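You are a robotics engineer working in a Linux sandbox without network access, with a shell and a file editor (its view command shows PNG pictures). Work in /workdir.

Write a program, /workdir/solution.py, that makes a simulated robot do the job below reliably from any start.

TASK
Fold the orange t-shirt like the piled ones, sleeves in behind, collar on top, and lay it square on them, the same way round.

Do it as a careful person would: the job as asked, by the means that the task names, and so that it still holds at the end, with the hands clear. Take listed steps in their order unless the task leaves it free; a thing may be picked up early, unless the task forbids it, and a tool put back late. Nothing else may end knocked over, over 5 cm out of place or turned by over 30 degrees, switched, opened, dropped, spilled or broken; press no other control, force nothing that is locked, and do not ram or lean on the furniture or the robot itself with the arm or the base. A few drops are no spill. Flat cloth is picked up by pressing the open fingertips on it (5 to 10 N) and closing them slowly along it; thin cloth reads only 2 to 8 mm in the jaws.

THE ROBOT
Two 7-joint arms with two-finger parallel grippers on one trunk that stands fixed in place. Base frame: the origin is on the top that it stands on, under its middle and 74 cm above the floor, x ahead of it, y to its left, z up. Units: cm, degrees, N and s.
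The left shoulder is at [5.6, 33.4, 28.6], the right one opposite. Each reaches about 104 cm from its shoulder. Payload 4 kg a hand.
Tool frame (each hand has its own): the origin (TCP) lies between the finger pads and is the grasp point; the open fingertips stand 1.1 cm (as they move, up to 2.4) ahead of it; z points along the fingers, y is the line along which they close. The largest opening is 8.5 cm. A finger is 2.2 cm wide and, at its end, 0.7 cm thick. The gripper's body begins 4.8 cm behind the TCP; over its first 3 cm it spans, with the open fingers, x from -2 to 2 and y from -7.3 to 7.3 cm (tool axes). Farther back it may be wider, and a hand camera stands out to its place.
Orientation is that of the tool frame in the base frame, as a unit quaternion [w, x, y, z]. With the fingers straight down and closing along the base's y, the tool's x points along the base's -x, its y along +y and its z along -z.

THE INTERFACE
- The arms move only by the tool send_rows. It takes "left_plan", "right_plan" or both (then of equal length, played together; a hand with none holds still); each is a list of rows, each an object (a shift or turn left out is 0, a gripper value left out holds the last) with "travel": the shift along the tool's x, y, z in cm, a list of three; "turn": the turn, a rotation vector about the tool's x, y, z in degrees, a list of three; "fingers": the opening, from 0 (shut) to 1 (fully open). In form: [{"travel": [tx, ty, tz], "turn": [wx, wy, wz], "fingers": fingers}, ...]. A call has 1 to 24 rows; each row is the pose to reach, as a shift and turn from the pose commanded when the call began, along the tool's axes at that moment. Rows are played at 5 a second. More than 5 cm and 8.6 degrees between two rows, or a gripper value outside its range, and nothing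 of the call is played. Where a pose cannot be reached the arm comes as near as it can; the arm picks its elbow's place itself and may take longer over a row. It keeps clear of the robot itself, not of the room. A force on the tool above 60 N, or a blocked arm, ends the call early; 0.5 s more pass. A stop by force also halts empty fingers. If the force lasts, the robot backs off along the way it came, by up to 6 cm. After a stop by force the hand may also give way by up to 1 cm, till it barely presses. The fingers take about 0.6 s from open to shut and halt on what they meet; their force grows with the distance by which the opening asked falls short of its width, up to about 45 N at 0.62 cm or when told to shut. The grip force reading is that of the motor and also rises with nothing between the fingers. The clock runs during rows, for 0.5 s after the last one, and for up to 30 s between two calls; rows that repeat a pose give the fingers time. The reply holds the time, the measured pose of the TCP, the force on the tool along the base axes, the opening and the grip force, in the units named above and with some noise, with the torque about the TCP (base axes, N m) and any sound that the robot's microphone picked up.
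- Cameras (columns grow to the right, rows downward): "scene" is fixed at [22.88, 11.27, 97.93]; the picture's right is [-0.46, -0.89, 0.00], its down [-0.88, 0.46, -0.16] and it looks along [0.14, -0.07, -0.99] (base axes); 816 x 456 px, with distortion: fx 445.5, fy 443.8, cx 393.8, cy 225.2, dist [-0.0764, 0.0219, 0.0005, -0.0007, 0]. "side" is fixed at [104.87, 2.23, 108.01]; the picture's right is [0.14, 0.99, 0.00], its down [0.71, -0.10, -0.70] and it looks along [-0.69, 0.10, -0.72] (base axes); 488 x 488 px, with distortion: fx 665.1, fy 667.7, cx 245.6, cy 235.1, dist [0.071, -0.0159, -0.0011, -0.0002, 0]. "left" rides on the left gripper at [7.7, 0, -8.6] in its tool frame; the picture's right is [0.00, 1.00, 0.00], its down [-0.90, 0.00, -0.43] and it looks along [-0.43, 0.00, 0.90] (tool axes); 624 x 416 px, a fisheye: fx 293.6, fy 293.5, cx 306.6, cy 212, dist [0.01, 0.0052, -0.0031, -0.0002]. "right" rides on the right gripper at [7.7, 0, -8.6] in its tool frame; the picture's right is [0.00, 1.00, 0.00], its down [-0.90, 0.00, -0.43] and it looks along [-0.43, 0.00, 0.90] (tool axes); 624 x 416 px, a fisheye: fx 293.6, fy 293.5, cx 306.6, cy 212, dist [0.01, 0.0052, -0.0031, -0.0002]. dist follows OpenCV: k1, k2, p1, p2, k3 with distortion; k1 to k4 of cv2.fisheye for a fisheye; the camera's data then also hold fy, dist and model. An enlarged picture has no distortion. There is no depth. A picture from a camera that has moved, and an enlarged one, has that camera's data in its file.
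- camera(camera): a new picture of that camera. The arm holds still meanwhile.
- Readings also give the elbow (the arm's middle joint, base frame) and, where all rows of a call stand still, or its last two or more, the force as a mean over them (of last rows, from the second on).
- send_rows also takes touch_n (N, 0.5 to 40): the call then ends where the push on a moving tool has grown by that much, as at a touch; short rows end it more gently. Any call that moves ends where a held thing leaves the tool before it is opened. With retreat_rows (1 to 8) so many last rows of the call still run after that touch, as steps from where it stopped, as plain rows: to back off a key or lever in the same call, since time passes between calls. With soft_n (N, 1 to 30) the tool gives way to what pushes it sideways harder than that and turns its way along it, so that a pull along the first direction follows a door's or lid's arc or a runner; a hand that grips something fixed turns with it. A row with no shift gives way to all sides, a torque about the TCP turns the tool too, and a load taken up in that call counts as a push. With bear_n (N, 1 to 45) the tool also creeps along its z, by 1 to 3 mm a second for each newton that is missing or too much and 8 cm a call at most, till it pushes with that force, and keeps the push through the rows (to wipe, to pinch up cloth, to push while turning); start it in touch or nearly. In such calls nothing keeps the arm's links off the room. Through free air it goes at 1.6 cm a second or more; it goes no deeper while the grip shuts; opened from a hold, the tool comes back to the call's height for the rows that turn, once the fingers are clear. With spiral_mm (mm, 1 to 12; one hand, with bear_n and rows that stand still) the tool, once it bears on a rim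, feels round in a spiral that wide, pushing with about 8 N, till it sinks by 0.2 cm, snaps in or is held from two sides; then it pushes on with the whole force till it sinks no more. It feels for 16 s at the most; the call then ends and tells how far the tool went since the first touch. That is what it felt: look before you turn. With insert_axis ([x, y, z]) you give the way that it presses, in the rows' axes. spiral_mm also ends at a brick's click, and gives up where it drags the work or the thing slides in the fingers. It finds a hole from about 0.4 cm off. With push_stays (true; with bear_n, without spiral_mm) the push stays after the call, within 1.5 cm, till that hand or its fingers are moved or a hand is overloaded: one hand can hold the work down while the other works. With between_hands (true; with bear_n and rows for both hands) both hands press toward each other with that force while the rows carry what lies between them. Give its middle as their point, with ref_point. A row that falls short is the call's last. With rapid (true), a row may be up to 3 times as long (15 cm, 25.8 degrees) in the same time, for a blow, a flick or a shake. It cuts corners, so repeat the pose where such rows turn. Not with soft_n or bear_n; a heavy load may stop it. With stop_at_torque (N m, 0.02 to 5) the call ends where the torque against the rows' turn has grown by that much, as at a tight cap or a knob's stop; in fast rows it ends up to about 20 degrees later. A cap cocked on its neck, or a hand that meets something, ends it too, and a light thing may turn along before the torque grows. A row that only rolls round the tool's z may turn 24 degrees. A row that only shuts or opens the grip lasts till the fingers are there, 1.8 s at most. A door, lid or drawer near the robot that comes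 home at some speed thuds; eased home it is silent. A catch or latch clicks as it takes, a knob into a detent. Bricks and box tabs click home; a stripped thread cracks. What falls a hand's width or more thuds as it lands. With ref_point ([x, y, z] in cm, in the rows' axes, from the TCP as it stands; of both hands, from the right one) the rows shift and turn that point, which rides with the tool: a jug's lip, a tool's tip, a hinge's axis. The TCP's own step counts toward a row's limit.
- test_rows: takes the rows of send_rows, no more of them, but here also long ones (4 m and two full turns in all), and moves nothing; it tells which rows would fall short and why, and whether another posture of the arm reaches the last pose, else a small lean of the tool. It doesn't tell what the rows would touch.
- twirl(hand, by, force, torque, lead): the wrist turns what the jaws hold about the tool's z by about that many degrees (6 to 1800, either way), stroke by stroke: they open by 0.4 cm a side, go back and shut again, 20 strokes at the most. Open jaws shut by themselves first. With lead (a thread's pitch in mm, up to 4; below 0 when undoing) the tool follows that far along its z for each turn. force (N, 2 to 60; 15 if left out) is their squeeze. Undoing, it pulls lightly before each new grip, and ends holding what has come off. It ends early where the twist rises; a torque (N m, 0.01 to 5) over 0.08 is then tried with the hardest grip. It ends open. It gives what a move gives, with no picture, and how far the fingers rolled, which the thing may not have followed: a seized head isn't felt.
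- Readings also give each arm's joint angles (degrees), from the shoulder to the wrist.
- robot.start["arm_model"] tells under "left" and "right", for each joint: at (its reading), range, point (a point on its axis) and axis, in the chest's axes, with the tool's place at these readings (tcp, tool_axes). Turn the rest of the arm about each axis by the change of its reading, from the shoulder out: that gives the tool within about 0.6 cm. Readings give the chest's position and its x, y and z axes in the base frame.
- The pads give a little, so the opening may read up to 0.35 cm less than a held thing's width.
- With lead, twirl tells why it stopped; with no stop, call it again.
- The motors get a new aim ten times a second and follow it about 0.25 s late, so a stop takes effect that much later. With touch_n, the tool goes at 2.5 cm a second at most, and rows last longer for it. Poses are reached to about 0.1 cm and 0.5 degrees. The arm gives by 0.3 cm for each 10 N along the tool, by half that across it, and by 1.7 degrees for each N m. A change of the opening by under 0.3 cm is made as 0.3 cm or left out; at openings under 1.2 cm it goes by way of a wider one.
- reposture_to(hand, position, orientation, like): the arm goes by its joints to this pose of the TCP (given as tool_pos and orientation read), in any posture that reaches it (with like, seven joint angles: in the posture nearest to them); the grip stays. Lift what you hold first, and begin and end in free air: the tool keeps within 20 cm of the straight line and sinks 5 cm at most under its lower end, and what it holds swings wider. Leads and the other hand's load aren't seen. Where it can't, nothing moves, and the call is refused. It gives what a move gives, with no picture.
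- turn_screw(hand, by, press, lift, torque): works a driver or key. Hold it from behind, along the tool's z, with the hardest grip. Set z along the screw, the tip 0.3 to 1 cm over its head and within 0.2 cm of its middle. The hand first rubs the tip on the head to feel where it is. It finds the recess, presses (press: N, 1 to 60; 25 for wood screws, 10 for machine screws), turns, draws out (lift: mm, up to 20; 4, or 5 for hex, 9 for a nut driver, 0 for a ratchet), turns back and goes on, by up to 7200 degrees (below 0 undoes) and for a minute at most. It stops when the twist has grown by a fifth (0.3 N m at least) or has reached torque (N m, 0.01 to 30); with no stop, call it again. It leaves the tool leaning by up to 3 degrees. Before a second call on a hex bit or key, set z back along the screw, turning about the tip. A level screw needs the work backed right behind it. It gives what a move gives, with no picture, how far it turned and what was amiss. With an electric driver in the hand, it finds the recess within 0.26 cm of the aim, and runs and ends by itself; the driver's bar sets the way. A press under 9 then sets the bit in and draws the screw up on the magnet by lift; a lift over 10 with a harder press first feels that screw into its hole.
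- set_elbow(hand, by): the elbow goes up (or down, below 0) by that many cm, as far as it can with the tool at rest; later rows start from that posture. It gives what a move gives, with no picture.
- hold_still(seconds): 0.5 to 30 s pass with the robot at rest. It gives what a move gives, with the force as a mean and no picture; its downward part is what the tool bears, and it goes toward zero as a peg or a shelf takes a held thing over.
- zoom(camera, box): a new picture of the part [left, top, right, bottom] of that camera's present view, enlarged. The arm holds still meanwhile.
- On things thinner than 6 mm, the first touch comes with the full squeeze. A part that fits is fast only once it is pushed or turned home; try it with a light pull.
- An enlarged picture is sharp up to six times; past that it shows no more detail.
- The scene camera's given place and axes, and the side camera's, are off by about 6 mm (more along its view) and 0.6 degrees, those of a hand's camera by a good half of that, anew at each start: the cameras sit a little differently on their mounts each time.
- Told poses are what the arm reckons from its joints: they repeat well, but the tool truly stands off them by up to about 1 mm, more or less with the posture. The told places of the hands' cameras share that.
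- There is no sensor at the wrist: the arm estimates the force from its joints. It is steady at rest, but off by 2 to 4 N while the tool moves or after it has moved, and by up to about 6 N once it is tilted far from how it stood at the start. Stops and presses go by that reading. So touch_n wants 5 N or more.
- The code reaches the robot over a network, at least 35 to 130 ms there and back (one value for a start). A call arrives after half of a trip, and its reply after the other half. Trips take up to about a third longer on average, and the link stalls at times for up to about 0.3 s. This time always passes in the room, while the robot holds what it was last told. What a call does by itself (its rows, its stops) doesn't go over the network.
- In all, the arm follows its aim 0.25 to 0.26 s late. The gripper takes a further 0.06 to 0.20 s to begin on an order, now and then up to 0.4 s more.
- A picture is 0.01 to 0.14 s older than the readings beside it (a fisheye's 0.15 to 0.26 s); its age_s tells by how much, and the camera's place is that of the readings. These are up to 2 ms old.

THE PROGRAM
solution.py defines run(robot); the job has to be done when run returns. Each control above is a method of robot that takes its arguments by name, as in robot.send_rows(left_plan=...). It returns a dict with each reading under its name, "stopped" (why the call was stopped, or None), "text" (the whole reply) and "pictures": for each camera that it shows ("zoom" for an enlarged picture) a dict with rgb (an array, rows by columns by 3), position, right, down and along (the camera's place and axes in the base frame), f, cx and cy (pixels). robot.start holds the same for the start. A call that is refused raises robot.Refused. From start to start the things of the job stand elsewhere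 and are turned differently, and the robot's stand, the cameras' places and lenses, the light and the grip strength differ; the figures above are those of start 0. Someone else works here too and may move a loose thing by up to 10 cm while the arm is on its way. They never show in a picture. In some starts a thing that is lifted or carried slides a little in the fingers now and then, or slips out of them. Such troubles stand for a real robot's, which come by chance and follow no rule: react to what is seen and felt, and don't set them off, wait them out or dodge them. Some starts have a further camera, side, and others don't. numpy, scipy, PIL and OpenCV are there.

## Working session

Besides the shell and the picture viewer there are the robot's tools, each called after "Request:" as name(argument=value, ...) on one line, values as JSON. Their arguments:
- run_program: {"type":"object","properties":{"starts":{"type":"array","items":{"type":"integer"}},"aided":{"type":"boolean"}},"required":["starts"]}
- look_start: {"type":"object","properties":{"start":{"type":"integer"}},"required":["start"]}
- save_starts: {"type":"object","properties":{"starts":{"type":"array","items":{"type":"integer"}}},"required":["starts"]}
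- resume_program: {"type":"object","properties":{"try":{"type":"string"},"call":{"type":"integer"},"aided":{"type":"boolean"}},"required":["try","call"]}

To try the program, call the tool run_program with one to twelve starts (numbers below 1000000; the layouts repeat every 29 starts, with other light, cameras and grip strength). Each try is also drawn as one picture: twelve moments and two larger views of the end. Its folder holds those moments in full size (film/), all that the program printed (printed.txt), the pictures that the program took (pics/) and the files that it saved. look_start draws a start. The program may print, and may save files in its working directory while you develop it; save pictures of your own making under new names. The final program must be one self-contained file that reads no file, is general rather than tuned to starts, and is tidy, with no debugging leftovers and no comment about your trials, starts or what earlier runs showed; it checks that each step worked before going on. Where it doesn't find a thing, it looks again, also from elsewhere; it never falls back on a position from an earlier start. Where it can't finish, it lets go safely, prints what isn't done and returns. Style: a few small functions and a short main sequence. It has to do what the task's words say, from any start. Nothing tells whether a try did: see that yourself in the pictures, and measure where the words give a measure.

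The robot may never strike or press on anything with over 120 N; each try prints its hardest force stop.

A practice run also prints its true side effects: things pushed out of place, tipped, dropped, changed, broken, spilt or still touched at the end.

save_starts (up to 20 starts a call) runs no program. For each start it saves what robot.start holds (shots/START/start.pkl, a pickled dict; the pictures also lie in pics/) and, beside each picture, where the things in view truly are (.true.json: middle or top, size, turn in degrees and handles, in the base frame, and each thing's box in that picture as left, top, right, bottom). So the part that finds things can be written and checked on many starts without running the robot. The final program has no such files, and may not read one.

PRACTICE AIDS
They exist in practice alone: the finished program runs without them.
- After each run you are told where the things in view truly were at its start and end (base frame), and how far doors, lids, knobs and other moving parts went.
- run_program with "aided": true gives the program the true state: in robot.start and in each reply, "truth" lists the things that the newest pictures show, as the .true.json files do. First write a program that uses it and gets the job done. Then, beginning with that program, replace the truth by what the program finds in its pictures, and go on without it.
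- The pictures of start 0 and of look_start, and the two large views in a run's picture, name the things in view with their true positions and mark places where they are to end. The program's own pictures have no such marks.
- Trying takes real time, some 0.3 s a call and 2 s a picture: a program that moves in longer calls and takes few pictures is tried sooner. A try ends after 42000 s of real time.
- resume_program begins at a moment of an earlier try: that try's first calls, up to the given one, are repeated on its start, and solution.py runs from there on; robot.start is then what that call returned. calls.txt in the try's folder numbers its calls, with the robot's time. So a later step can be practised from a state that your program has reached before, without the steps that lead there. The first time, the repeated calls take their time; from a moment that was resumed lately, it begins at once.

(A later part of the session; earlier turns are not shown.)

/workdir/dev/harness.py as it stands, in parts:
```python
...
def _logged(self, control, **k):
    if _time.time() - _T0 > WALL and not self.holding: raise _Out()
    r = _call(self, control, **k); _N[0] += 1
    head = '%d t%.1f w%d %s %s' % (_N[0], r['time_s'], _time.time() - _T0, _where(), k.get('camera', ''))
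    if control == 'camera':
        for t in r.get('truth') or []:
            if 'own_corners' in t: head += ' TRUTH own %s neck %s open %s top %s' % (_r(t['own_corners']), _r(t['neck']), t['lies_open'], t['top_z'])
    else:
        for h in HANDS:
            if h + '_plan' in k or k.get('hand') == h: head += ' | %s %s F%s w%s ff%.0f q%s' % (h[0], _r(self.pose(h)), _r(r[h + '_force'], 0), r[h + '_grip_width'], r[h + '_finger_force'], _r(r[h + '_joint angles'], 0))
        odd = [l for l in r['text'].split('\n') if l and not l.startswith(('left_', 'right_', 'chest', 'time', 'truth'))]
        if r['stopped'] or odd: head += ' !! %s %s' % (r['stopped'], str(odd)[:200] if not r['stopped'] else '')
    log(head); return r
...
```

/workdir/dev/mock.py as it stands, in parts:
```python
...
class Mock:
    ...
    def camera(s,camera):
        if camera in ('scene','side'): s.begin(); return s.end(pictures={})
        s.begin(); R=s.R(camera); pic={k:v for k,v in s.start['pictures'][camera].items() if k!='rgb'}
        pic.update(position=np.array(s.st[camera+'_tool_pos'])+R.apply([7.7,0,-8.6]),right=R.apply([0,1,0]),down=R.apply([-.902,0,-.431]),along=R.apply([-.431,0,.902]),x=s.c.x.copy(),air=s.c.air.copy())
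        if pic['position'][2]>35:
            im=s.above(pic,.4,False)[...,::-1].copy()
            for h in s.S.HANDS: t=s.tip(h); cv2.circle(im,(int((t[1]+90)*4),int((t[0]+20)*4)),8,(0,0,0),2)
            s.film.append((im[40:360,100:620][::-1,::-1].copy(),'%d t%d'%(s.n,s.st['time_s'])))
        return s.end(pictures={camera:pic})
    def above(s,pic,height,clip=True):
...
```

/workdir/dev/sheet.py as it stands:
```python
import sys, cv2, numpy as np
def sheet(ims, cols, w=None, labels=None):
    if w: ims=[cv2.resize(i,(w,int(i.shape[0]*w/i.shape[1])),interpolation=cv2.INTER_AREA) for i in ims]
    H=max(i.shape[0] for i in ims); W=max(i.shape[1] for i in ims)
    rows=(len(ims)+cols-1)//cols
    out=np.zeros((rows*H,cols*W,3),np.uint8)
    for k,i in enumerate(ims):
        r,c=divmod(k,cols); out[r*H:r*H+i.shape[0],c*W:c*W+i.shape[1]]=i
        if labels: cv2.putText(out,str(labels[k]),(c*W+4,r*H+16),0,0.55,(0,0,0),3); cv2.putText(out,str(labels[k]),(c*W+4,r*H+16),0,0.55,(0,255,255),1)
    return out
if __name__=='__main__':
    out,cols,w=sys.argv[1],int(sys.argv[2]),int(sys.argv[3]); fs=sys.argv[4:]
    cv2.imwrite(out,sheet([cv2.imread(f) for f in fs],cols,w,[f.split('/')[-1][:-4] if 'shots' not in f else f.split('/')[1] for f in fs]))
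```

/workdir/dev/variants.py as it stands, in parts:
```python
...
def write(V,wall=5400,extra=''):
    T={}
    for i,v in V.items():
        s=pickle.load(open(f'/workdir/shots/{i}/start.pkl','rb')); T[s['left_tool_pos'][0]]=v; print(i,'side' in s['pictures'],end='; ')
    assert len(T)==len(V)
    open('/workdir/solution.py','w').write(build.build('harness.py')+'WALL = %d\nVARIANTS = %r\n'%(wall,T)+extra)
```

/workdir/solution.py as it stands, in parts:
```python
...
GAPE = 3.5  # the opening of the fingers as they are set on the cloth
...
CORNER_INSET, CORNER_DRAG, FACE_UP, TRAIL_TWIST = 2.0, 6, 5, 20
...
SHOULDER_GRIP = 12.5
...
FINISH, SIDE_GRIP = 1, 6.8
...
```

```bash
cd /workdir; sed -i "s/_N\[0\], r\['time_s'\]/_N[0], self.state['time_s']/" dev/harness.py; sed -i "s/return s.end(pictures={camera:pic})/s.end(); return dict(pictures={camera:pic},text='',stopped=None)/" dev/mock.py; head -3 runs/012_start9/log.txt | cut -c1-300; export OMP_NUM_THREADS=1 OPENBLAS_NUM_THREADS=1; python3 dev/mock.py 10 FINISH=3 'extra=("harness.py",)' | cut -c1-300; tail -2 tmp/log.txt | cut -c1-200
cat > tmp/v.py <<'EOF'
import sys; sys.path.insert(0,'/workdir/dev'); from variants import write
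write({9:dict(GAPE=3.5,SHOULDER_GRIP=12.5,FACE_UP=8,FINISH=3),12:dict(GAPE=3.0,SHOULDER_GRIP=10,FACE_UP=-8,FINISH=5),
5:dict(GAPE=3.5,SHOULDER_GRIP=12.5,FACE_UP=-8,FINISH=1),20:dict(GAPE=3.0,SHOULDER_GRIP=10,FACE_UP=8,FINISH=6),
24:dict(GAPE=4.2,SHOULDER_GRIP=14,FACE_UP=0,FINISH=1),10:dict(GAPE=3.5,SHOULDER_GRIP=11,FACE_UP=0,FINISH=3)},4800)
EOF
python3 tmp/v.py; wc -l solution.py src/*
```

```text
{'GAPE': 3.5, 'SHOULDER_GRIP': 12.5, 'FACE_UP': 8, 'FINISH': 3}
1 t8.4 w24 survey/settle  | l [38.1,26.9,48,-10.6,11.9,-2.4] F[1,2,-1] w8.52 ff0 q[11,-6,1,77,0,97,0]
2 t15.8 w41 survey/settle  | r [38.1,-26.9,48,10.7,11.6,2.2] F[1,0,-2] w8.52 ff0 q[10,-5,-1,76,-0,97,0]
10 A t 244 held 73 cpu 5 wall 17 |draw_o c0 |open_o c0 |spread c0 |spread c0 |spread c1 |fold_o c0 |fold_o c0 |fold_o c0 |transf c0 off by 2.2 
      s:let_go/glide/_logge=13#70l[8,9,2,-60,-4,8]
152 t244.3 w17 look_for_shirt/look_at/travel  | l [40.1,40.2,46,11.9,11.7,2.5] F[0,0,0] w8.5 ff0 q[-40,43,-78,86,42,85,141] | r [32.6,-37.7,44,-10,0,0] F[0,0,0] w8.5 ff0 q[18,26,-24,80,10,76,138]
153 t244.3 w17 misplacement/look_for_shirt/look_at left
9 True; 12 True; 5 True; 20 True; 24 True; 10 True;  1039 solution.py
   59 src/a_base.py
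  201 src/b_see.py
  244 src/c_arm.py
  482 src/d_job.py
 2025 total
```

Request:
run_program(starts=[9,12,5,20,24,10], aided=true)

```text
start 9: the program ran to its end; ended at 263 s after 112 calls; force stops 0; side effects: none; picture: runs/013_start9/film.png
truly, at the start (base frame, cm): orange t-shirt middle [20.5, 15.7, 2.6], its own corners (two of the hem, then the upper outer ends) [[21.9, 14.4, 0.1], [21.1, 21.0, 0.1], [20.5, 25.2, 0.5], [23.6, 6.4, 0.1]], the middle of its top edge [25.1, 26.3, 0.1], 24% lying open; folded blue t-shirt middle [25.1, -9.6, 3.1], turned -68.0 degrees; white laundry tub middle [57.0, 67.0, 5.0], turned -87.0 degrees; folded green t-shirt middle [25.3, -10.4, 1.0], turned -70.0 degrees
truly, at the end (base frame, cm): orange t-shirt middle [41.6, 10.8, 0.9], its own corners (two of the hem, then the upper outer ends) [[25.6, 2.0, 0.3], [28.9, 30.7, 0.2], [57.8, 28.8, 0.4], [41.7, -15.1, 1.2]], the middle of its top edge [46.3, 7.4, 0.2], 65% lying open; folded blue t-shirt middle [25.1, -10.1, 3.1], turned -65.0 degrees; folded green t-shirt middle [25.3, -10.7, 1.0], turned -70.0 degrees
the shirt is not in the fingers
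a hand was held up
a hand was held up
wall

start 12: the program ran to its end; ended at 269 s after 130 calls; force stops 0; side effects: lemon tee is still touched; picture: runs/013_start12/film.png
truly, at the start (base frame, cm): orange t-shirt middle [17.5, 6.9, 2.6], its own corners (two of the hem, then the upper outer ends) [[19.4, 6.5, 0.1], [15.2, 11.7, 0.1], [12.5, 15.0, 0.5], [25.1, 0.6, 0.1]], the middle of its top edge [15.9, 18.3, 0.1], 24% lying open; white laundry tub middle [57.0, 57.0, 5.0], turned -87.0 degrees; folded blue t-shirt middle [25.6, -15.6, 3.1], turned -75.0 degrees; folded green t-shirt middle [25.8, -15.8, 1.0], turned -78.0 degrees
truly, at the end (base frame, cm): orange t-shirt middle [21.7, -17.2, 5.8], its own corners (two of the hem, then the upper outer ends) [[29.1, -7.7, 5.1], [18.5, -3.6, 0.3], [23.2, -22.6, 6.9], [18.4, -23.5, 6.8]], the middle of its top edge [26.8, -22.1, 7.7], 25% lying open; folded blue t-shirt middle [25.6, -15.6, 3.1], turned -75.0 degrees; folded green t-shirt middle [25.8, -15.8, 1.0], turned -78.0 degrees
a hand was held up
wall

start 5: the program ran to its end; ended at 250 s after 116 calls; force stops 0; side effects: lemon tee is still touched; picture: runs/013_start5/film.png
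truly, at the start (base frame, cm): orange t-shirt middle [31.9, -14.4, 2.6], its own corners (two of the hem, then the upper outer ends) [[30.0, -14.4, 0.1], [35.1, -18.7, 0.1], [38.3, -21.4, 0.5], [23.3, -9.6, 0.1]], the middle of its top edge [35.7, -25.3, 0.1], 24% lying open; folded blue t-shirt middle [34.2, 26.4, 3.1], turned 98.0 degrees
truly, at the end (base frame, cm): orange t-shirt middle [31.7, -14.1, 0.7], its own corners (two of the hem, then the upper outer ends) [[6.8, -17.1, 1.3], [15.7, 3.5, 2.5], [39.1, -14.2, 1.2], [32.8, -31.7, 0.1]], the middle of its top edge [50.0, -20.5, 0.2], 74% lying open; folded blue t-shirt middle [33.6, 27.3, 3.1], turned 102.0 degrees; folded green t-shirt middle [33.7, 27.1, 1.0], turned 98.0 degrees
wall

start 20: the program ran to its end; ended at 253 s after 124 calls; force stops 0; side effects: lemon tee is still touched; picture: runs/013_start20/film.png
truly, at the start (base frame, cm): orange t-shirt middle [33.8, -22.9, 2.6], its own corners (two of the hem, then the upper outer ends) [[32.0, -22.3, 0.1], [35.5, -27.9, 0.1], [37.7, -31.5, 0.5], [27.0, -15.7, 0.1]], the middle of its top edge [34.0, -34.4, 0.1], 24% lying open; folded blue t-shirt middle [30.6, 22.8, 3.1], turned 87.0 degrees; folded green t-shirt middle [30.8, 24.0, 1.0], turned 84.0 degrees
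truly, at the end (base frame, cm): orange t-shirt middle [30.3, -13.6, 1.1], its own corners (two of the hem, then the upper outer ends) [[12.7, -12.3, 1.1], [12.9, -4.5, 3.4], [37.9, -9.3, 0.6], [35.3, -17.7, 0.9]], the middle of its top edge [49.0, -18.7, 0.4], 47% lying open; folded blue t-shirt middle [30.6, 22.8, 3.1], turned 87.0 degrees; folded green t-shirt middle [30.8, 24.0, 1.0], turned 84.0 degrees
wall

start 24: the program ran to its end; ended at 254 s after 114 calls; force stops 0; side effects: lemon tee is still touched; picture: runs/013_start24/film.png
truly, at the start (base frame, cm): orange t-shirt middle [32.1, 5.0, 2.6], its own corners (two of the hem, then the upper outer ends) [[31.4, 6.8, 0.1], [29.4, 0.4, 0.1], [28.3, -3.7, 0.5], [33.0, 14.8, 0.1]], the middle of its top edge [23.7, -2.8, 0.1], 24% lying open; folded blue t-shirt middle [47.9, 42.4, 3.1], turned 19.0 degrees; folded green t-shirt middle [48.5, 42.0, 1.0], turned 16.0 degrees
truly, at the end (base frame, cm): orange t-shirt middle [43.9, 9.1, 1.4], its own corners (two of the hem, then the upper outer ends) [[35.5, 13.9, 0.3], [56.9, 25.1, 0.4], [52.1, 23.4, 0.1], [29.9, -11.9, 1.0]], the middle of its top edge [35.1, 11.9, 1.2], 44% lying open
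the shirt is not in the fingers
wall

start 10: the program ran to its end; ended at 264 s after 120 calls; force stops 0; side effects: lemon tee is still touched; picture: runs/013_start10/film.png
truly, at the start (base frame, cm): orange t-shirt middle [24.8, 2.9, 2.6], its own corners (two of the hem, then the upper outer ends) [[24.0, 4.6, 0.1], [22.4, -1.9, 0.1], [21.5, -6.0, 0.5], [25.1, 12.8, 0.1]], the middle of its top edge [16.9, -5.4, 0.1], 24% lying open; folded blue t-shirt middle [45.0, 41.2, 3.1], turned 32.0 degrees; folded green t-shirt middle [46.0, 41.7, 1.0], turned 29.0 degrees
truly, at the end (base frame, cm): orange t-shirt middle [37.8, 3.2, 1.3], its own corners (two of the hem, then the upper outer ends) [[40.7, 23.0, 0.2], [56.1, 18.0, 0.2], [33.1, 4.4, 0.1], [34.2, -1.4, 2.1]], the middle of its top edge [31.8, -15.7, 0.1], 40% lying open
wall
```

```bash
cd /workdir; ls; ls runs; ls runs/013_start9 runs/013_start9/pics runs/013_start9/film; wc -l src/*.py dev/*.py
```

```text
dev
pics
runs
shots
solution.py
src
start0
tmp
003_start9
004_start9
005_start0
005_start1
005_start12
005_start17
005_start2
005_start21
005_start26
005_start3
005_start4
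005_start5
005_start6
005_start7
006_start3
006_start4
008_start125
008_start154
008_start38
008_start67
008_start9
008_start96
009_start9
010_start38
011_start290
011_start291
011_start292
011_start294
011_start297
011_start299
011_start301
011_start302
011_start307
011_start308
011_start310
011_start312
012_start10
012_start12
012_start20
012_start24
012_start5
012_start9
013_start10
013_start12
013_start20
013_start24
013_start5
013_start9
runs/013_start9:
calls.txt
film
film.png
log.txt
pics
printed.txt
solution.py

runs/013_start9/film:
00_0s.png
01_23s.png
02_43s.png
03_54s.png
04_83s.png
05_95s.png
06_120s.png
07_143s.png
08_171s.png
09_199s.png
10_229s.png
11_263s.png

runs/013_start9/pics:
000_left.json
000_left.png
000_right.json
000_right.png
000_scene.json
000_scene.png
000_side.json
000_side.png
005_left.json
005_left.png
006_right.json
006_right.png
008_right.json
008_right.png
011_left.json
011_left.png
013_left.json
013_left.png
022_scene.json
022_scene.png
023_side.json
023_side.png
025_scene.json
025_scene.png
026_side.json
026_side.png
030_left.json
030_left.png
032_left.json
032_left.png
033_right.json
033_right.png
041_scene.json
041_scene.png
042_side.json
042_side.png
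046_scene.json
046_scene.png
047_side.json
047_side.png
051_left.json
051_left.png
054_left.json
054_left.png
055_right.json
055_right.png
067_left.json
067_left.png
069_left.json
069_left.png
072_right.json
072_right.png
074_right.json
074_right.png
082_scene.json
082_scene.png
083_side.json
083_side.png
085_scene.json
085_scene.png
086_side.json
086_side.png
089_right.json
089_right.png
092_left.json
092_left.png
093_right.json
093_right.png
100_scene.json
100_scene.png
101_side.json
101_side.png
104_scene.json
104_scene.png
105_side.json
105_side.png
108_left.json
108_left.png
111_left.json
111_left.png
112_right.json
112_right.png
122_left.json
122_left.png
125_left.json
125_left.png
127_left.json
127_left.png
128_right.json
128_right.png
   59 src/a_base.py
  201 src/b_see.py
  244 src/c_arm.py
  482 src/d_job.py
   50 dev/base0.py
   80 dev/base1.py
    4 dev/build.py
   24 dev/cam.py
   16 dev/e1.py
    6 dev/e2.py
   24 dev/e3.py
   76 dev/e4.py
   49 dev/harness.py
    2 dev/ids.py
    8 dev/kin.py
  164 dev/mock.py
   31 dev/mock0.py
   13 dev/sheet.py
   14 dev/tops.py
    7 dev/variants.py
 1554 total
```

```bash
cd /workdir; cat src/d_job.py
```

```text
# ---------------------------------------------------------------- places

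SURVEY = (43 + 26j, 43 - 26j)
HANGING = 4  # the stop of a route at which the cloth hangs ready to be laid
STRIP = 9.2  # half the width of the folded shirt
FLAT = trace([*UPPER_EDGE[0][3:], HEM, np.conj(HEM), *mirrored(UPPER_EDGE)[0][:-3]], 6)


class Scene:
    """The table and the pile as last seen."""

    def __init__(self, pictures):
        top, self.foreign = find_table(pictures)
        self.edge, self.pile = depth_in(top), None
        self.clear = self.clearance()

    def clearance(self):
        taken = self.foreign | (np.abs(MAP[..., None] - FOOTINGS) < 6).any(2)
        return -depth_in(taken | self.on_pile(MAP))

    def on_pile(self, places, margin=0.5):
        if not self.pile:
            return np.zeros(np.shape(places), bool)
        return (np.abs(xy(self.pile.frame.local(places))) < np.array(self.pile[1:]) / 2 + margin).all(-1)

    def note_pile(self, picture):
        """Take the pile's place from a picture; tell if it shows that, or shows the pile where it was."""
        view = read_view(picture, PILE_TOP - 1.2)
        pile = find_pile(view)
        if pile:
            self.pile = pile
            self.clear = self.clearance()
        return bool(pile) or area(view.blue) > 250 and self.on_pile(MAP[view.blue], 1).mean() > 0.97

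    def sites(self):
        """All the frames worth trying on the table, in a column."""
        spots = MAP[::10, ::10][(self.edge[::10, ::10] > 0) & (self.clear[::10, ::10] > 0)]
        spots = spots[(spots.real > 8) & (np.abs(spots) < 70)]
        return Frame(*(grid.reshape(-1, 1) for grid in np.meshgrid(spots, heading(np.arange(0, 360, 10)))))

    def crowding(self, places):
        """How badly cloth at each row of places would hang over the edge or lie against something."""
        costs = (over(1 - lookup(self.edge, places)) / 3) ** 2 + (over(2.5 - lookup(self.clear, places)) / 2) ** 2
        return costs.sum(-1)

    def straying(self, places, height):
        """How badly a hand at these places would leave the free part of the table."""
        off = over(4 - lookup(self.edge, places))
        if np.ndim(height) or height >= LOW:
            return (np.minimum(off, over(np.abs(places) - 55)) / 2) ** 2
        return ((off + over(5 - lookup(self.clear, places)) + over(np.abs(places) - 58) / 2) / 2) ** 2

    def effort(self, left, right, height=0):
        """How awkward it is to have the hands at each row of places."""
        return (pair_cost(left, right, height) + self.straying(left, height) + self.straying(right, height)).sum(-1)


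def choose_site(sites, costs, planner, tries=3):
    """The best of a few promising sites once the ways there are planned: the cost, the site and the ways."""
    results = []
    for _ in range(tries):
        k = np.argmin(costs)
        if results and costs[k] + 1.5 > min(result[0] for result in results):
            break
        site = Frame(sites.origin[k, 0], sites.ahead[k, 0])
        cost, ways = planner(site)
        results.append((cost + costs[k], site, ways))
        alike = (np.abs(sites.origin - site.origin) < 9) & (np.abs(sites.ahead - site.ahead) < 0.4)
        costs = np.where(alike[:, 0], np.inf, costs)
    return cheapest(results)


def cheapest(results):
    return min(results, key=lambda result: result[0])


def laying_stops(length, drag, floor=0, end=1.0):
    """Distances along a site and heights by which hanging cloth of that length is laid down on it."""
    shares = np.array([0.96, 0.72, 0.48, 0.24])
    along = np.r_[-length - drag - 2, -(length + drag) * shares, -2, 0]
    return along, floor + np.r_[length + 3, length * shares + 0.5, end + 2.5, end]


def route(hold, toward, site, stops, turn):
    """Places, angles and heights from a hold, up over the cloth that lies toward that side, to the stops at a site."""
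    along, heights = stops
    peeled, shares = hold.origin + toward * heights[0] / 4, np.array([0, 1 / 3, 2 / 3])
    places = np.r_[hold.origin, peeled + shares * (site.world(along[0]) - peeled), site.world(along)]
    angles = bearing(hold.ahead) + turn * np.r_[0, shares, np.ones(len(along))]
    return places, angles, np.r_[0, 0.7 * heights[0], heights[0] + 3, heights[0] + 3, heights]


def solo_ways(hold, toward, site, stops, twist=0, yaw=0):
    """The two ways for one hand to carry cloth by a hold, turning it either way round."""
    turn = wrap(bearing(site.ahead / hold.ahead) + twist)
    routes = [route(hold, toward, site, stops, turn + more) for more in (0, -360 * np.sign(turn))]
    return [make_pose(places, heights, angles + yaw) for places, angles, heights in routes]


def pair_ways(hold, toward, site, stops, left, widening=1):
    """Ways for two hands that carry cloth by the places left and -left of a hold, without crossing."""
    start, end = (wrap(bearing(frame.ahead * left / 1j)) for frame in (hold, site))
    places, angles, heights = route(hold, toward, site, stops, end - start)
    left = left * np.where(np.arange(len(places)) > HANGING, widening, 1)
    return {hand: make_pose(places + sign * left * heading(angles), heights, angles + 90)
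            for hand, sign in zip(HANDS, (1, -1))}


def carrying_cost(scene, sites, stops, left):
    along, heights = (values[[0, 2, 3, 4]] for values in stops)
    return (0.7 * scene.effort(sites.world(along + left), sites.world(along - left), heights)
            + scene.effort(sites.world(left), sites.world(-left)))


def folding_cost(scene, sites):
    """How awkward it would be to fold a shirt that lies face down at these sites, and to pile it."""
    cost, piling = scene.crowding(sites.world(np.r_[FLAT, -44 + 10j, -44, -44 - 10j])), []
    for side in (1j, -1j):
        cuffs, hems = sites.world(-14 + side * np.array([21, -3])), sites.world(-39 + side * np.array([12.5, 6]))
        cost += np.minimum(scene.effort(cuffs, hems), scene.effort(hems, cuffs))
        lefts, rights = (sites.world(np.array([-3, -22]) + 7 * across) for across in (side, -side))
        on_pile = pair_cost(*(scene.pile.frame.world(np.array([-8, 8]) + 7 * across) for across in (-side, side)))
        piling.append(scene.effort(lefts, rights) + on_pile.sum())
    return cost + np.minimum(*piling)


# ---------------------------------------------------------------- looking

def look_pose(hand, place, height=46):
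    outward = unit(place - BASE[hand])
    distance = np.clip(abs(place - BASE[hand]) - 5, 16, 55)
    return make_pose(BASE[hand] + distance * outward, height, bearing(outward), min(distance - 14, 12) * outward)


def look_at(rig, place, height=46):
    """A picture of a place from the nearer free hand."""
    hand, *others = sorted(set(HANDS) - rig.holding, key=lambda hand: abs(place - BASE[hand]))
    rig.travel({hand: look_pose(hand, place, height), **{other: rest_pose(other) for other in others}}, 8.5)
    return rig.picture(hand)


def survey(rig):
    """Raise both hands and take stock of the table: the scene, and roughly where the shirt lies."""
    for hand, place in zip(HANDS, SURVEY):
        rig.settle(hand, look_pose(hand, place, 48))
    pictures = [rig.picture(hand) for hand in HANDS]
    shirt, blue = (max(masks, key=area) for masks in zip(*((view.shirt, view.blue) for view in map(read_view, pictures))))
    scene = Scene(pictures)
    look_for_pile(rig, scene, MAP[blue].mean() if blue.any() else 30)
    return scene, MAP[shirt].mean() if shirt.any() else 30


def look_for_pile(rig, scene, guess):
    for place in (guess, guess + 8j, guess - 8j, *SURVEY):
        if scene.note_pile(look_at(rig, place)):
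            return scene.pile
    raise Setback("the pile is not in full view")


def look_for_shirt(rig, guess, height=0.4):
    """A view of the whole shirt, looked for at a guess first."""
    for place in (guess, *SURVEY, 25, 20 + 55j, 20 - 55j):
        for looks_left in (2, 1, 0):
            view = read_view(look_at(rig, place), height)
            if area(view.shirt) < 100:
                break
            if not looks_left or area(morph(view.shirt, cv2.MORPH_DILATE, 1) & ~view.seen) < 4:
                return view
            place = MAP[view.shirt].mean()
    raise Setback("the shirt is nowhere to be seen")


def check_unmoved(rig, hand, shirt, place):
    view = read_view(rig.picture(hand))
    near = view.seen & (np.abs(MAP - place) < 7)
    if area(near & (view.shirt != shirt)) > 0.25 * area(near):
        raise Setback("the shirt has been moved")


# ---------------------------------------------------------------- handling

GAPE = 3.5  # the opening of the fingers as they are set on the cloth


def pinch(rig, scene, ways, shirt, outward=0, thickness=0.4):
    """Take hold where the low ways begin. The finger on the inner side stays put, so the cloth does too."""
    grips = {hand: way[0] for hand, way in ways.items() if way[0, 2] < LOW}
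    shifts, landings = {}, {}
    for hand, grip in grips.items():
        axis, floor = heading(grip[3] + 90), PILE_TOP * scene.on_pile(place_of(grip), 1)
        shifts[hand] = make_pose(axis * (outward / axis).real * GAPE / 2, 0, 0)
        landings[hand] = raised(grip + shifts[hand], floor + 1.1 * np.sin(np.radians(np.hypot(*grip[4:]))))
    rig.travel({hand: raised(landings[hand], HOVER) if hand in grips else way[0] for hand, way in ways.items()}, GAPE)
    for hand, grip in grips.items():
        check_unmoved(rig, hand, shirt, place_of(grip))
    rig.move({hand: [raised(pose, thickness + 0.9)] for hand, pose in landings.items()})
    press_and_close(rig, landings, shifts)
    rig.holding.update(grips)


def press_and_close(rig, landings, shifts):
    for hand, pose in landings.items():
        rig.move({hand: [raised(pose, -1)]}, touch_n=6)
    openings = np.r_[np.linspace(GAPE, 1.3, 4)[1:], 0]
    shares = np.array([1 / 4, 1 / 2, 0.85, 0.85])[:, None]
    rig.move({hand: rig.pose(hand) - shares * shifts[hand] for hand in landings}, openings)


def carry(rig, ways, first=1, last=None, step=4.4):
    """Lead the hands through that part of their ways with the cloth held."""
    arrived = rig.move({hand: way[first:last] for hand, way in ways.items()}, step=step)
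    if not all(map(rig.holds, rig.holding)):
        raise Setback("the shirt is not in the fingers")
    if not arrived:
        raise Setback("a hand was held up")


def let_go(rig, onward=0):
    """Open the hands, stroke the pinched edge flat along that way, and lift them."""
    poses = {hand: rig.pose(hand) for hand in rig.holding}
    rig.holding.clear()
    stroke = make_pose(np.array([0, 0.5, 1, 1]) * onward, [0, 0.2, 0.8, HOVER], 0)
    rig.glide({hand: pose + stroke for hand, pose in poses.items()}, 2.5)


def put_down(rig, scene):
    """Lower whatever is still held on a free part of the table, and let go."""
    if rig.holding:
        middle = np.mean([place_of(rig.pose(hand)) for hand in rig.holding])
        room = np.minimum(np.minimum(scene.edge, scene.clear), 18) - np.abs(MAP - middle) / 4 - over(20 - MAP.real)
        shift = MAP.flat[room.argmax()] - middle
        if any(map(rig.holds, rig.holding)):
            rig.glide({hand: make_pose(place_of(pose) + shift, [max(pose[2], 20), LOW], pose[3])
                      for hand, pose in ((hand, rig.pose(hand)) for hand in rig.holding)})
        let_go(rig)


# ---------------------------------------------------------------- spreading

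CORNER_INSET, CORNER_DRAG, FACE_UP, TRAIL_TWIST = 2.0, 6, 5, 20


def outermost(scene, shirt, score):
    """The frame at the point of the outline with the best score, among those that fingers can be set on."""
    ring = outline(shirt)
    hindrance = 4 * over(1 - lookup(scene.edge, ring)) + 2 * over(1.5 - lookup(scene.clear, ring))
    return corner_at(shirt, ring[np.argmax(score(ring) - hindrance)])


def broad_corner(scene, shirt):
    middle, rounded = MAP[shirt].mean(), depth_in(morph(shirt, cv2.MORPH_OPEN, 3))
    return outermost(scene, shirt, lambda ring: np.abs(ring - middle) + 0.8 * lookup(rounded, ring))


def next_corner(scene, shirt, held, rounds):
    """A corner to try: after a round that failed, the far end of that round or else one that was not held."""
    if not held:
        return broad_corner(scene, shirt)
    if rounds % 3:
        return outermost(scene, shirt, lambda ring: np.abs(ring - held[0]) - np.abs(ring - held[1]) / 2)
    return outermost(scene, shirt, lambda ring: np.abs(ring - MAP[shirt].mean()) - sum(over(12 - np.abs(ring - at)) for at in held))


def draw_out(rig, scene, shirt, corner):
    """Lift the shirt by a corner and trail it along the table; give the frame of that corner."""
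    hold, sites, stops = Frame(corner.world(-CORNER_INSET), corner.ahead), scene.sites(), laying_stops(42, CORNER_DRAG)
    ends = [sites.origin, sites.world(-39)][::-1 if scene.pile.frame.ahead.real < 0 else 1]
    costs = scene.effort(*ends) + scene.crowding(sites.world(np.add.outer([-8j, 8j], [-12, -22, -32, -41]).ravel()))
    stop_places, results = sites.world(stops[0][::2]), []
    for hand in HANDS:
        def planner(site):
            ways = solo_ways(hold, -hold.ahead, site, stops, -TRAIL_TWIST)
            return cheapest([plan_ways({hand: way}, (0, -15, 15)) for way in ways])

        carrying = reach_cost(hand, stop_places, stops[1][::2]) + scene.straying(stop_places, stops[1][::2])
        results.append(choose_site(sites, costs + carrying.sum(1) + reach_cost(hand, hold.origin), planner))
    _, site, ways = cheapest(results)
    pinch(rig, scene, ways, shirt)
    carry(rig, ways, 1, HANGING + 1)
    carry(rig, ways, HANGING + 1)
    let_go(rig)
    return site


def stretch(rig, ways):
    """Draw the hands apart till the hanging cloth is taut, and fit the rest of their ways to that width."""
    outward = {hand: make_pose(unit(place_of(ways[hand][-1] - ways[OTHER[hand]][-1])), 0, 0) for hand in HANDS}
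    reach = (52 - abs(place_of(rig.pose("left") - rig.pose("right")))) / 2
    rig.move({hand: [rig.pose(hand) + reach * outward[hand]] for hand in HANDS}, touch_n=5)
    return {hand: way + (dot(rig.pose(hand) - way[-1], outward[hand]) - 0.5) * outward[hand] for hand, way in ways.items()}


def open_out(rig, scene, trail):
    """Take both ends of the trailed shirt, hang it taut and lay it down; give its place and the places held."""
    shirt = look_for_shirt(rig, trail.world(-20)).shirt
    near = outermost(scene, shirt, lambda ring: trail.local(ring).real - np.abs(trail.local(ring).imag) / 4)
    far = outermost(scene, shirt, lambda ring: np.abs(ring - near.origin))
    span = near.world(-CORNER_INSET) - far.world(-CORNER_INSET)
    sites, stops, results = scene.sites(), laying_stops(32, 3), []
    for nearward, leftward in itertools.product((1j, -1j), repeat=2):
        hold, left = Frame(far.world(-CORNER_INSET) + span / 2, unit(span) / nearward), leftward * abs(span) / 2
        corners = dict(zip(HANDS, (near, far) if nearward == leftward else (far, near)))

        def planner(site):
            ways = pair_ways(hold, 0, site, stops, left, 46 / abs(span))
            for hand, corner in corners.items():
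                ways[hand][0, 3] += np.clip(wrap(bearing((corner.ahead / span) ** 2)) / 2, -45, 45)
            return plan_ways(ways, (0, -20, 20))

        shoulders = [sites.world(-8 + 22 * nearward), sites.world(-23 + 8 * nearward)][::round((nearward / leftward).real)]
        cloth = np.array([0, -13, -26, -16, -22, -8]) + nearward * np.array([0, -13, -6, 22, 10, 26])
        costs = carrying_cost(scene, sites, stops, 23 * leftward) + scene.effort(*shoulders) + scene.crowding(sites.world(cloth))
        costs += sum(over(np.abs(sites.world(-13) - base) - 58)[:, 0] / 6 for base in BASE.values()) ** 2
        costs += np.abs(sites.ahead - hold.ahead)[:, 0] ** 2 / 2 + FACE_UP * (nearward.imag < 0)
        if pair_cost(hold.world(left), hold.world(-left)) < pair_cost(hold.world(-left), hold.world(left)) + 3:
            results.append(choose_site(sites, costs, planner))
    _, site, ways = cheapest(results)
    pinch(rig, scene, ways, shirt)
    carry(rig, ways, 1, HANGING + 1)
    ways = stretch(rig, ways)
    carry(rig, ways, HANGING + 1)
    let_go(rig, 2 * site.ahead)
    return site.world(-13), [place_of(way[-1]) for way in sorted(ways.values(), key=lambda way: abs(place_of(way[0]) - near.origin))]


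SHOULDER_GRIP = 12.5


def edge_grips(shirt, frame, across, deeper=0):
    """A hold for two hands, that far across a frame and just inside the cloth's edge ahead; and its left place."""
    local = frame.local(MAP[morph(shirt, cv2.MORPH_OPEN, 1)])
    left, right = (frame.world(local[np.argmax(local.real - 4 * np.abs(local.imag - side))] - GAPE - deeper)
                   for side in (across, -across))
    return Frame((left + right) / 2, unit(left - right) / 1j), 1j * abs(left - right) / 2


def spread(rig, scene, view, frame, by_shoulders):
    """Lift the shirt by the end that the frame points to, and lay it face down where it can be folded."""
    hold, across = edge_grips(view.shirt, frame, SHOULDER_GRIP if by_shoulders else 13.3)
    outward, length, neck = hold.ahead, 35 if by_shoulders else 38, 7
    if area(view.printed) > 4:
        hold = Frame(hold.origin, -outward)
    sites, stops, results = scene.sites(), laying_stops(length, 3), []
    flats = Frame(sites.world(neck), sites.ahead) if by_shoulders else Frame(sites.world(-length), -sites.ahead)
    folding = folding_cost(scene, flats)
    for left in (across, -across):
        costs = folding + carrying_cost(scene, sites, stops, left) + pair_cost(hold.world(left), hold.world(-left))
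        results.append(choose_site(sites, costs, lambda site: plan_ways(pair_ways(hold, -outward, site, stops, left))))
    _, site, ways = cheapest(results)
    pinch(rig, scene, ways, view.shirt, outward)
    carry(rig, ways, 1, HANGING + 1)
    carry(rig, ways, HANGING + 1)
    let_go(rig, 4 * site.ahead)
    return site.world(-14)


def lay_flat(rig, scene, place):
    """Get the shirt to lie flat on its face at a good site; give its frame, at the neck."""
    held, rounds, spreads = [], 0, 0
    for _ in range(9):
        view = look_for_shirt(rig, place)
        whole, misfit = match(view.shirt, SKIRT + YOKE)
        (upper, upper_misfit), (skirt, skirt_misfit) = (
            min((match(view.shirt, edges) for edges in kinds), key=lambda fit: fit[1])
            for kinds in ((UPPER_EDGE, mirrored(UPPER_EDGE)), (SKIRT,)))
        if misfit < 0.9:
            extra = folding_cost(scene, Frame(*np.reshape(whole, (2, 1, 1))))[0] - folding_cost(scene, scene.sites()).min()
            if area(view.printed) < 4 and extra < 10 + 10 * spreads:
                return whole
            place, spreads = spread(rig, scene, view, whole, True), spreads + 1
        elif upper_misfit < 0.65:
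            place, spreads = spread(rig, scene, view, upper, True), spreads + 1
        elif skirt_misfit < 0.75:
            by_shoulders = skirt.local(MAP[view.shirt]).real.max() > -5
            place = spread(rig, scene, view, skirt if by_shoulders else Frame(skirt.origin, -skirt.ahead), by_shoulders)
        else:
            trail = draw_out(rig, scene, view.shirt, next_corner(scene, view.shirt, held, rounds))
            (place, held), rounds = open_out(rig, scene, trail), rounds + 1
    raise Setback("the shirt would not lie flat")


# ---------------------------------------------------------------- folding

def fold_over(rig, scene, shirt, hinge, grips, thickness=0.4, end=1.4):
    """Turn the cloth at the grips over a line through the hinge, toward the way that the hinge points."""
    angles = np.radians([0, 45, 90, 135, 180])
    ways = []
    for grip in hinge.local(np.array(grips)):
        radius = max(-grip.real, 1.5)
        heights = (0.8 * radius + 0.5) * np.sin(angles) + end * angles / np.pi
        ways.append(make_pose(hinge.world(grip + radius * (1 - np.cos(angles))), heights, bearing(hinge.ahead) + 90))
    _, ways = cheapest([plan_ways(dict(zip(order, ways))) for order in (HANDS, HANDS[::-1])])
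    pinch(rig, scene, ways, shirt, -hinge.ahead, thickness)
    carry(rig, ways, step=3)
    let_go(rig, 4.5 * hinge.ahead)


def fold_side(rig, scene, frame, side):
    """Fold one side in, sleeve and all, till nothing of it stands out; give the shirt's frame."""
    edges = [NECKLINE, [HEM.real + 6j, HEM.real - 6j]]
    for folds in range(2):
        shirt = look_for_shirt(rig, frame.world(-20)).shirt
        frame, misfit = match(shirt, edges, frame) if folds else (frame, 0)
        local = frame.local(MAP[shirt & (scene.edge > 1)])
        grips = []
        for part in (local[local.real > -26], local[np.abs(local.real + 39) < 1.2]):
            tip = part[side * part.imag > (side * part.imag).max() - 1.5].mean() if len(part) else 0
            if side * tip.imag + 0.6 > STRIP + (1.5, 2)[folds > 0]:
                grips.append(frame.world(tip - 1j * side * (GAPE - 0.9)))
        if not grips:
            return frame
        fold_over(rig, scene, shirt, Frame(frame.world(1j * side * STRIP), -1j * side * frame.ahead), grips)
    return frame


def transfer(rig, scene, shirt, hold, across, outward, site, stops, thickness):
    plans = [plan_ways(pair_ways(hold, -outward, site, stops, left)) for left in (across, -across)] if FINISH != 6 else [
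        plan_ways({hand: way}, (0,)) for hand in HANDS for way in solo_ways(hold, -outward, site, stops, 0, 90)]
    _, ways = cheapest(plans)
    pinch(rig, scene, ways, shirt, outward, thickness)
    carry(rig, ways, 1, 5)
    carry(rig, ways, 5, step=2.5)


FINISH, SIDE_GRIP = 1, 6.8


def pile_up(rig, scene, frame):
    """Halve the strip, collar on top, and lay it on the pile."""
    shirt = look_for_shirt(rig, frame.world(-20), 0.8).shirt
    strip = box_round(shirt, frame.ahead)
    top = strip.length / 2
    if FINISH == 1:
        hold, across = edge_grips(shirt, strip.frame, SIDE_GRIP)
        pile = look_for_pile(rig, scene, scene.pile.frame.origin).frame
        inset = top - strip.frame.local(hold.origin).real
        length, last = strip.length - inset, 11.2 - inset
        hem = length - (last + 11.2) - 1.5 - 11.2
        stops = (-np.array([hem + 2.5, hem + 0.5, -11.5, -8, 2, last]),
                 PILE_TOP + np.array([length + 3, length - 1.5, last + 12, last + 11, 13, 2.4]))
        transfer(rig, scene, shirt, hold, across, hold.ahead, Frame(pile.origin, -pile.ahead), stops, 0.8)
        let_go(rig, 4 * pile.ahead)
        return
    sign, line = (1, top - 22.2) if FINISH != 5 else (-1, top - 21.2)
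    end = Frame(strip.frame.origin, sign * frame.ahead)
    hold, across = edge_grips(shirt, Frame(strip.frame.origin, sign * strip.frame.ahead), SIDE_GRIP)
    fold_over(rig, scene, shirt, Frame(strip.frame.world(line), -sign * strip.frame.ahead),
              [hold.world(across), hold.world(-across)], 0.8, 2.2)
    shirt = look_for_shirt(rig, end.world(-10), 1.2).shirt
    packet = box_round(shirt, frame.ahead)
    hold, across = edge_grips(shirt, packet.frame, SIDE_GRIP, 0.5 * (FINISH == 5))
    pile = look_for_pile(rig, scene, scene.pile.frame.origin).frame
    last = packet.frame.local(hold.origin).real
    along, heights = laying_stops(last + packet.length / 2, 1, PILE_TOP, 1.5)
    stops = (sign * (along + last), heights)
    transfer(rig, scene, shirt, hold, across, hold.ahead, Frame(pile.origin, -pile.ahead), stops, 1.6)
    let_go(rig, -4 * sign * pile.ahead)


def misplacement(rig, scene):
    """How far the edges of the shirt lie from those of the pile, in cm."""
    pile = scene.pile
    local = xy(pile.frame.local(outline(look_for_shirt(rig, pile.frame.origin, PILE_TOP + 1).shirt)))
    return np.abs(np.r_[local.max(0), -local.min(0)] - np.tile(pile[1:], 2) / 2).max()


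def run(robot):
    rig = Rig(robot)
    scene, place = survey(rig)
    for _ in range(4):
        try:
            frame = lay_flat(rig, scene, place)
            for side in (1, -1):
                frame = fold_side(rig, scene, frame, side)
            pile_up(rig, scene, frame)
            print("off by %.1f" % misplacement(rig, scene))
            return
        except Setback as setback:
            print(setback)
            put_down(rig, scene)
```

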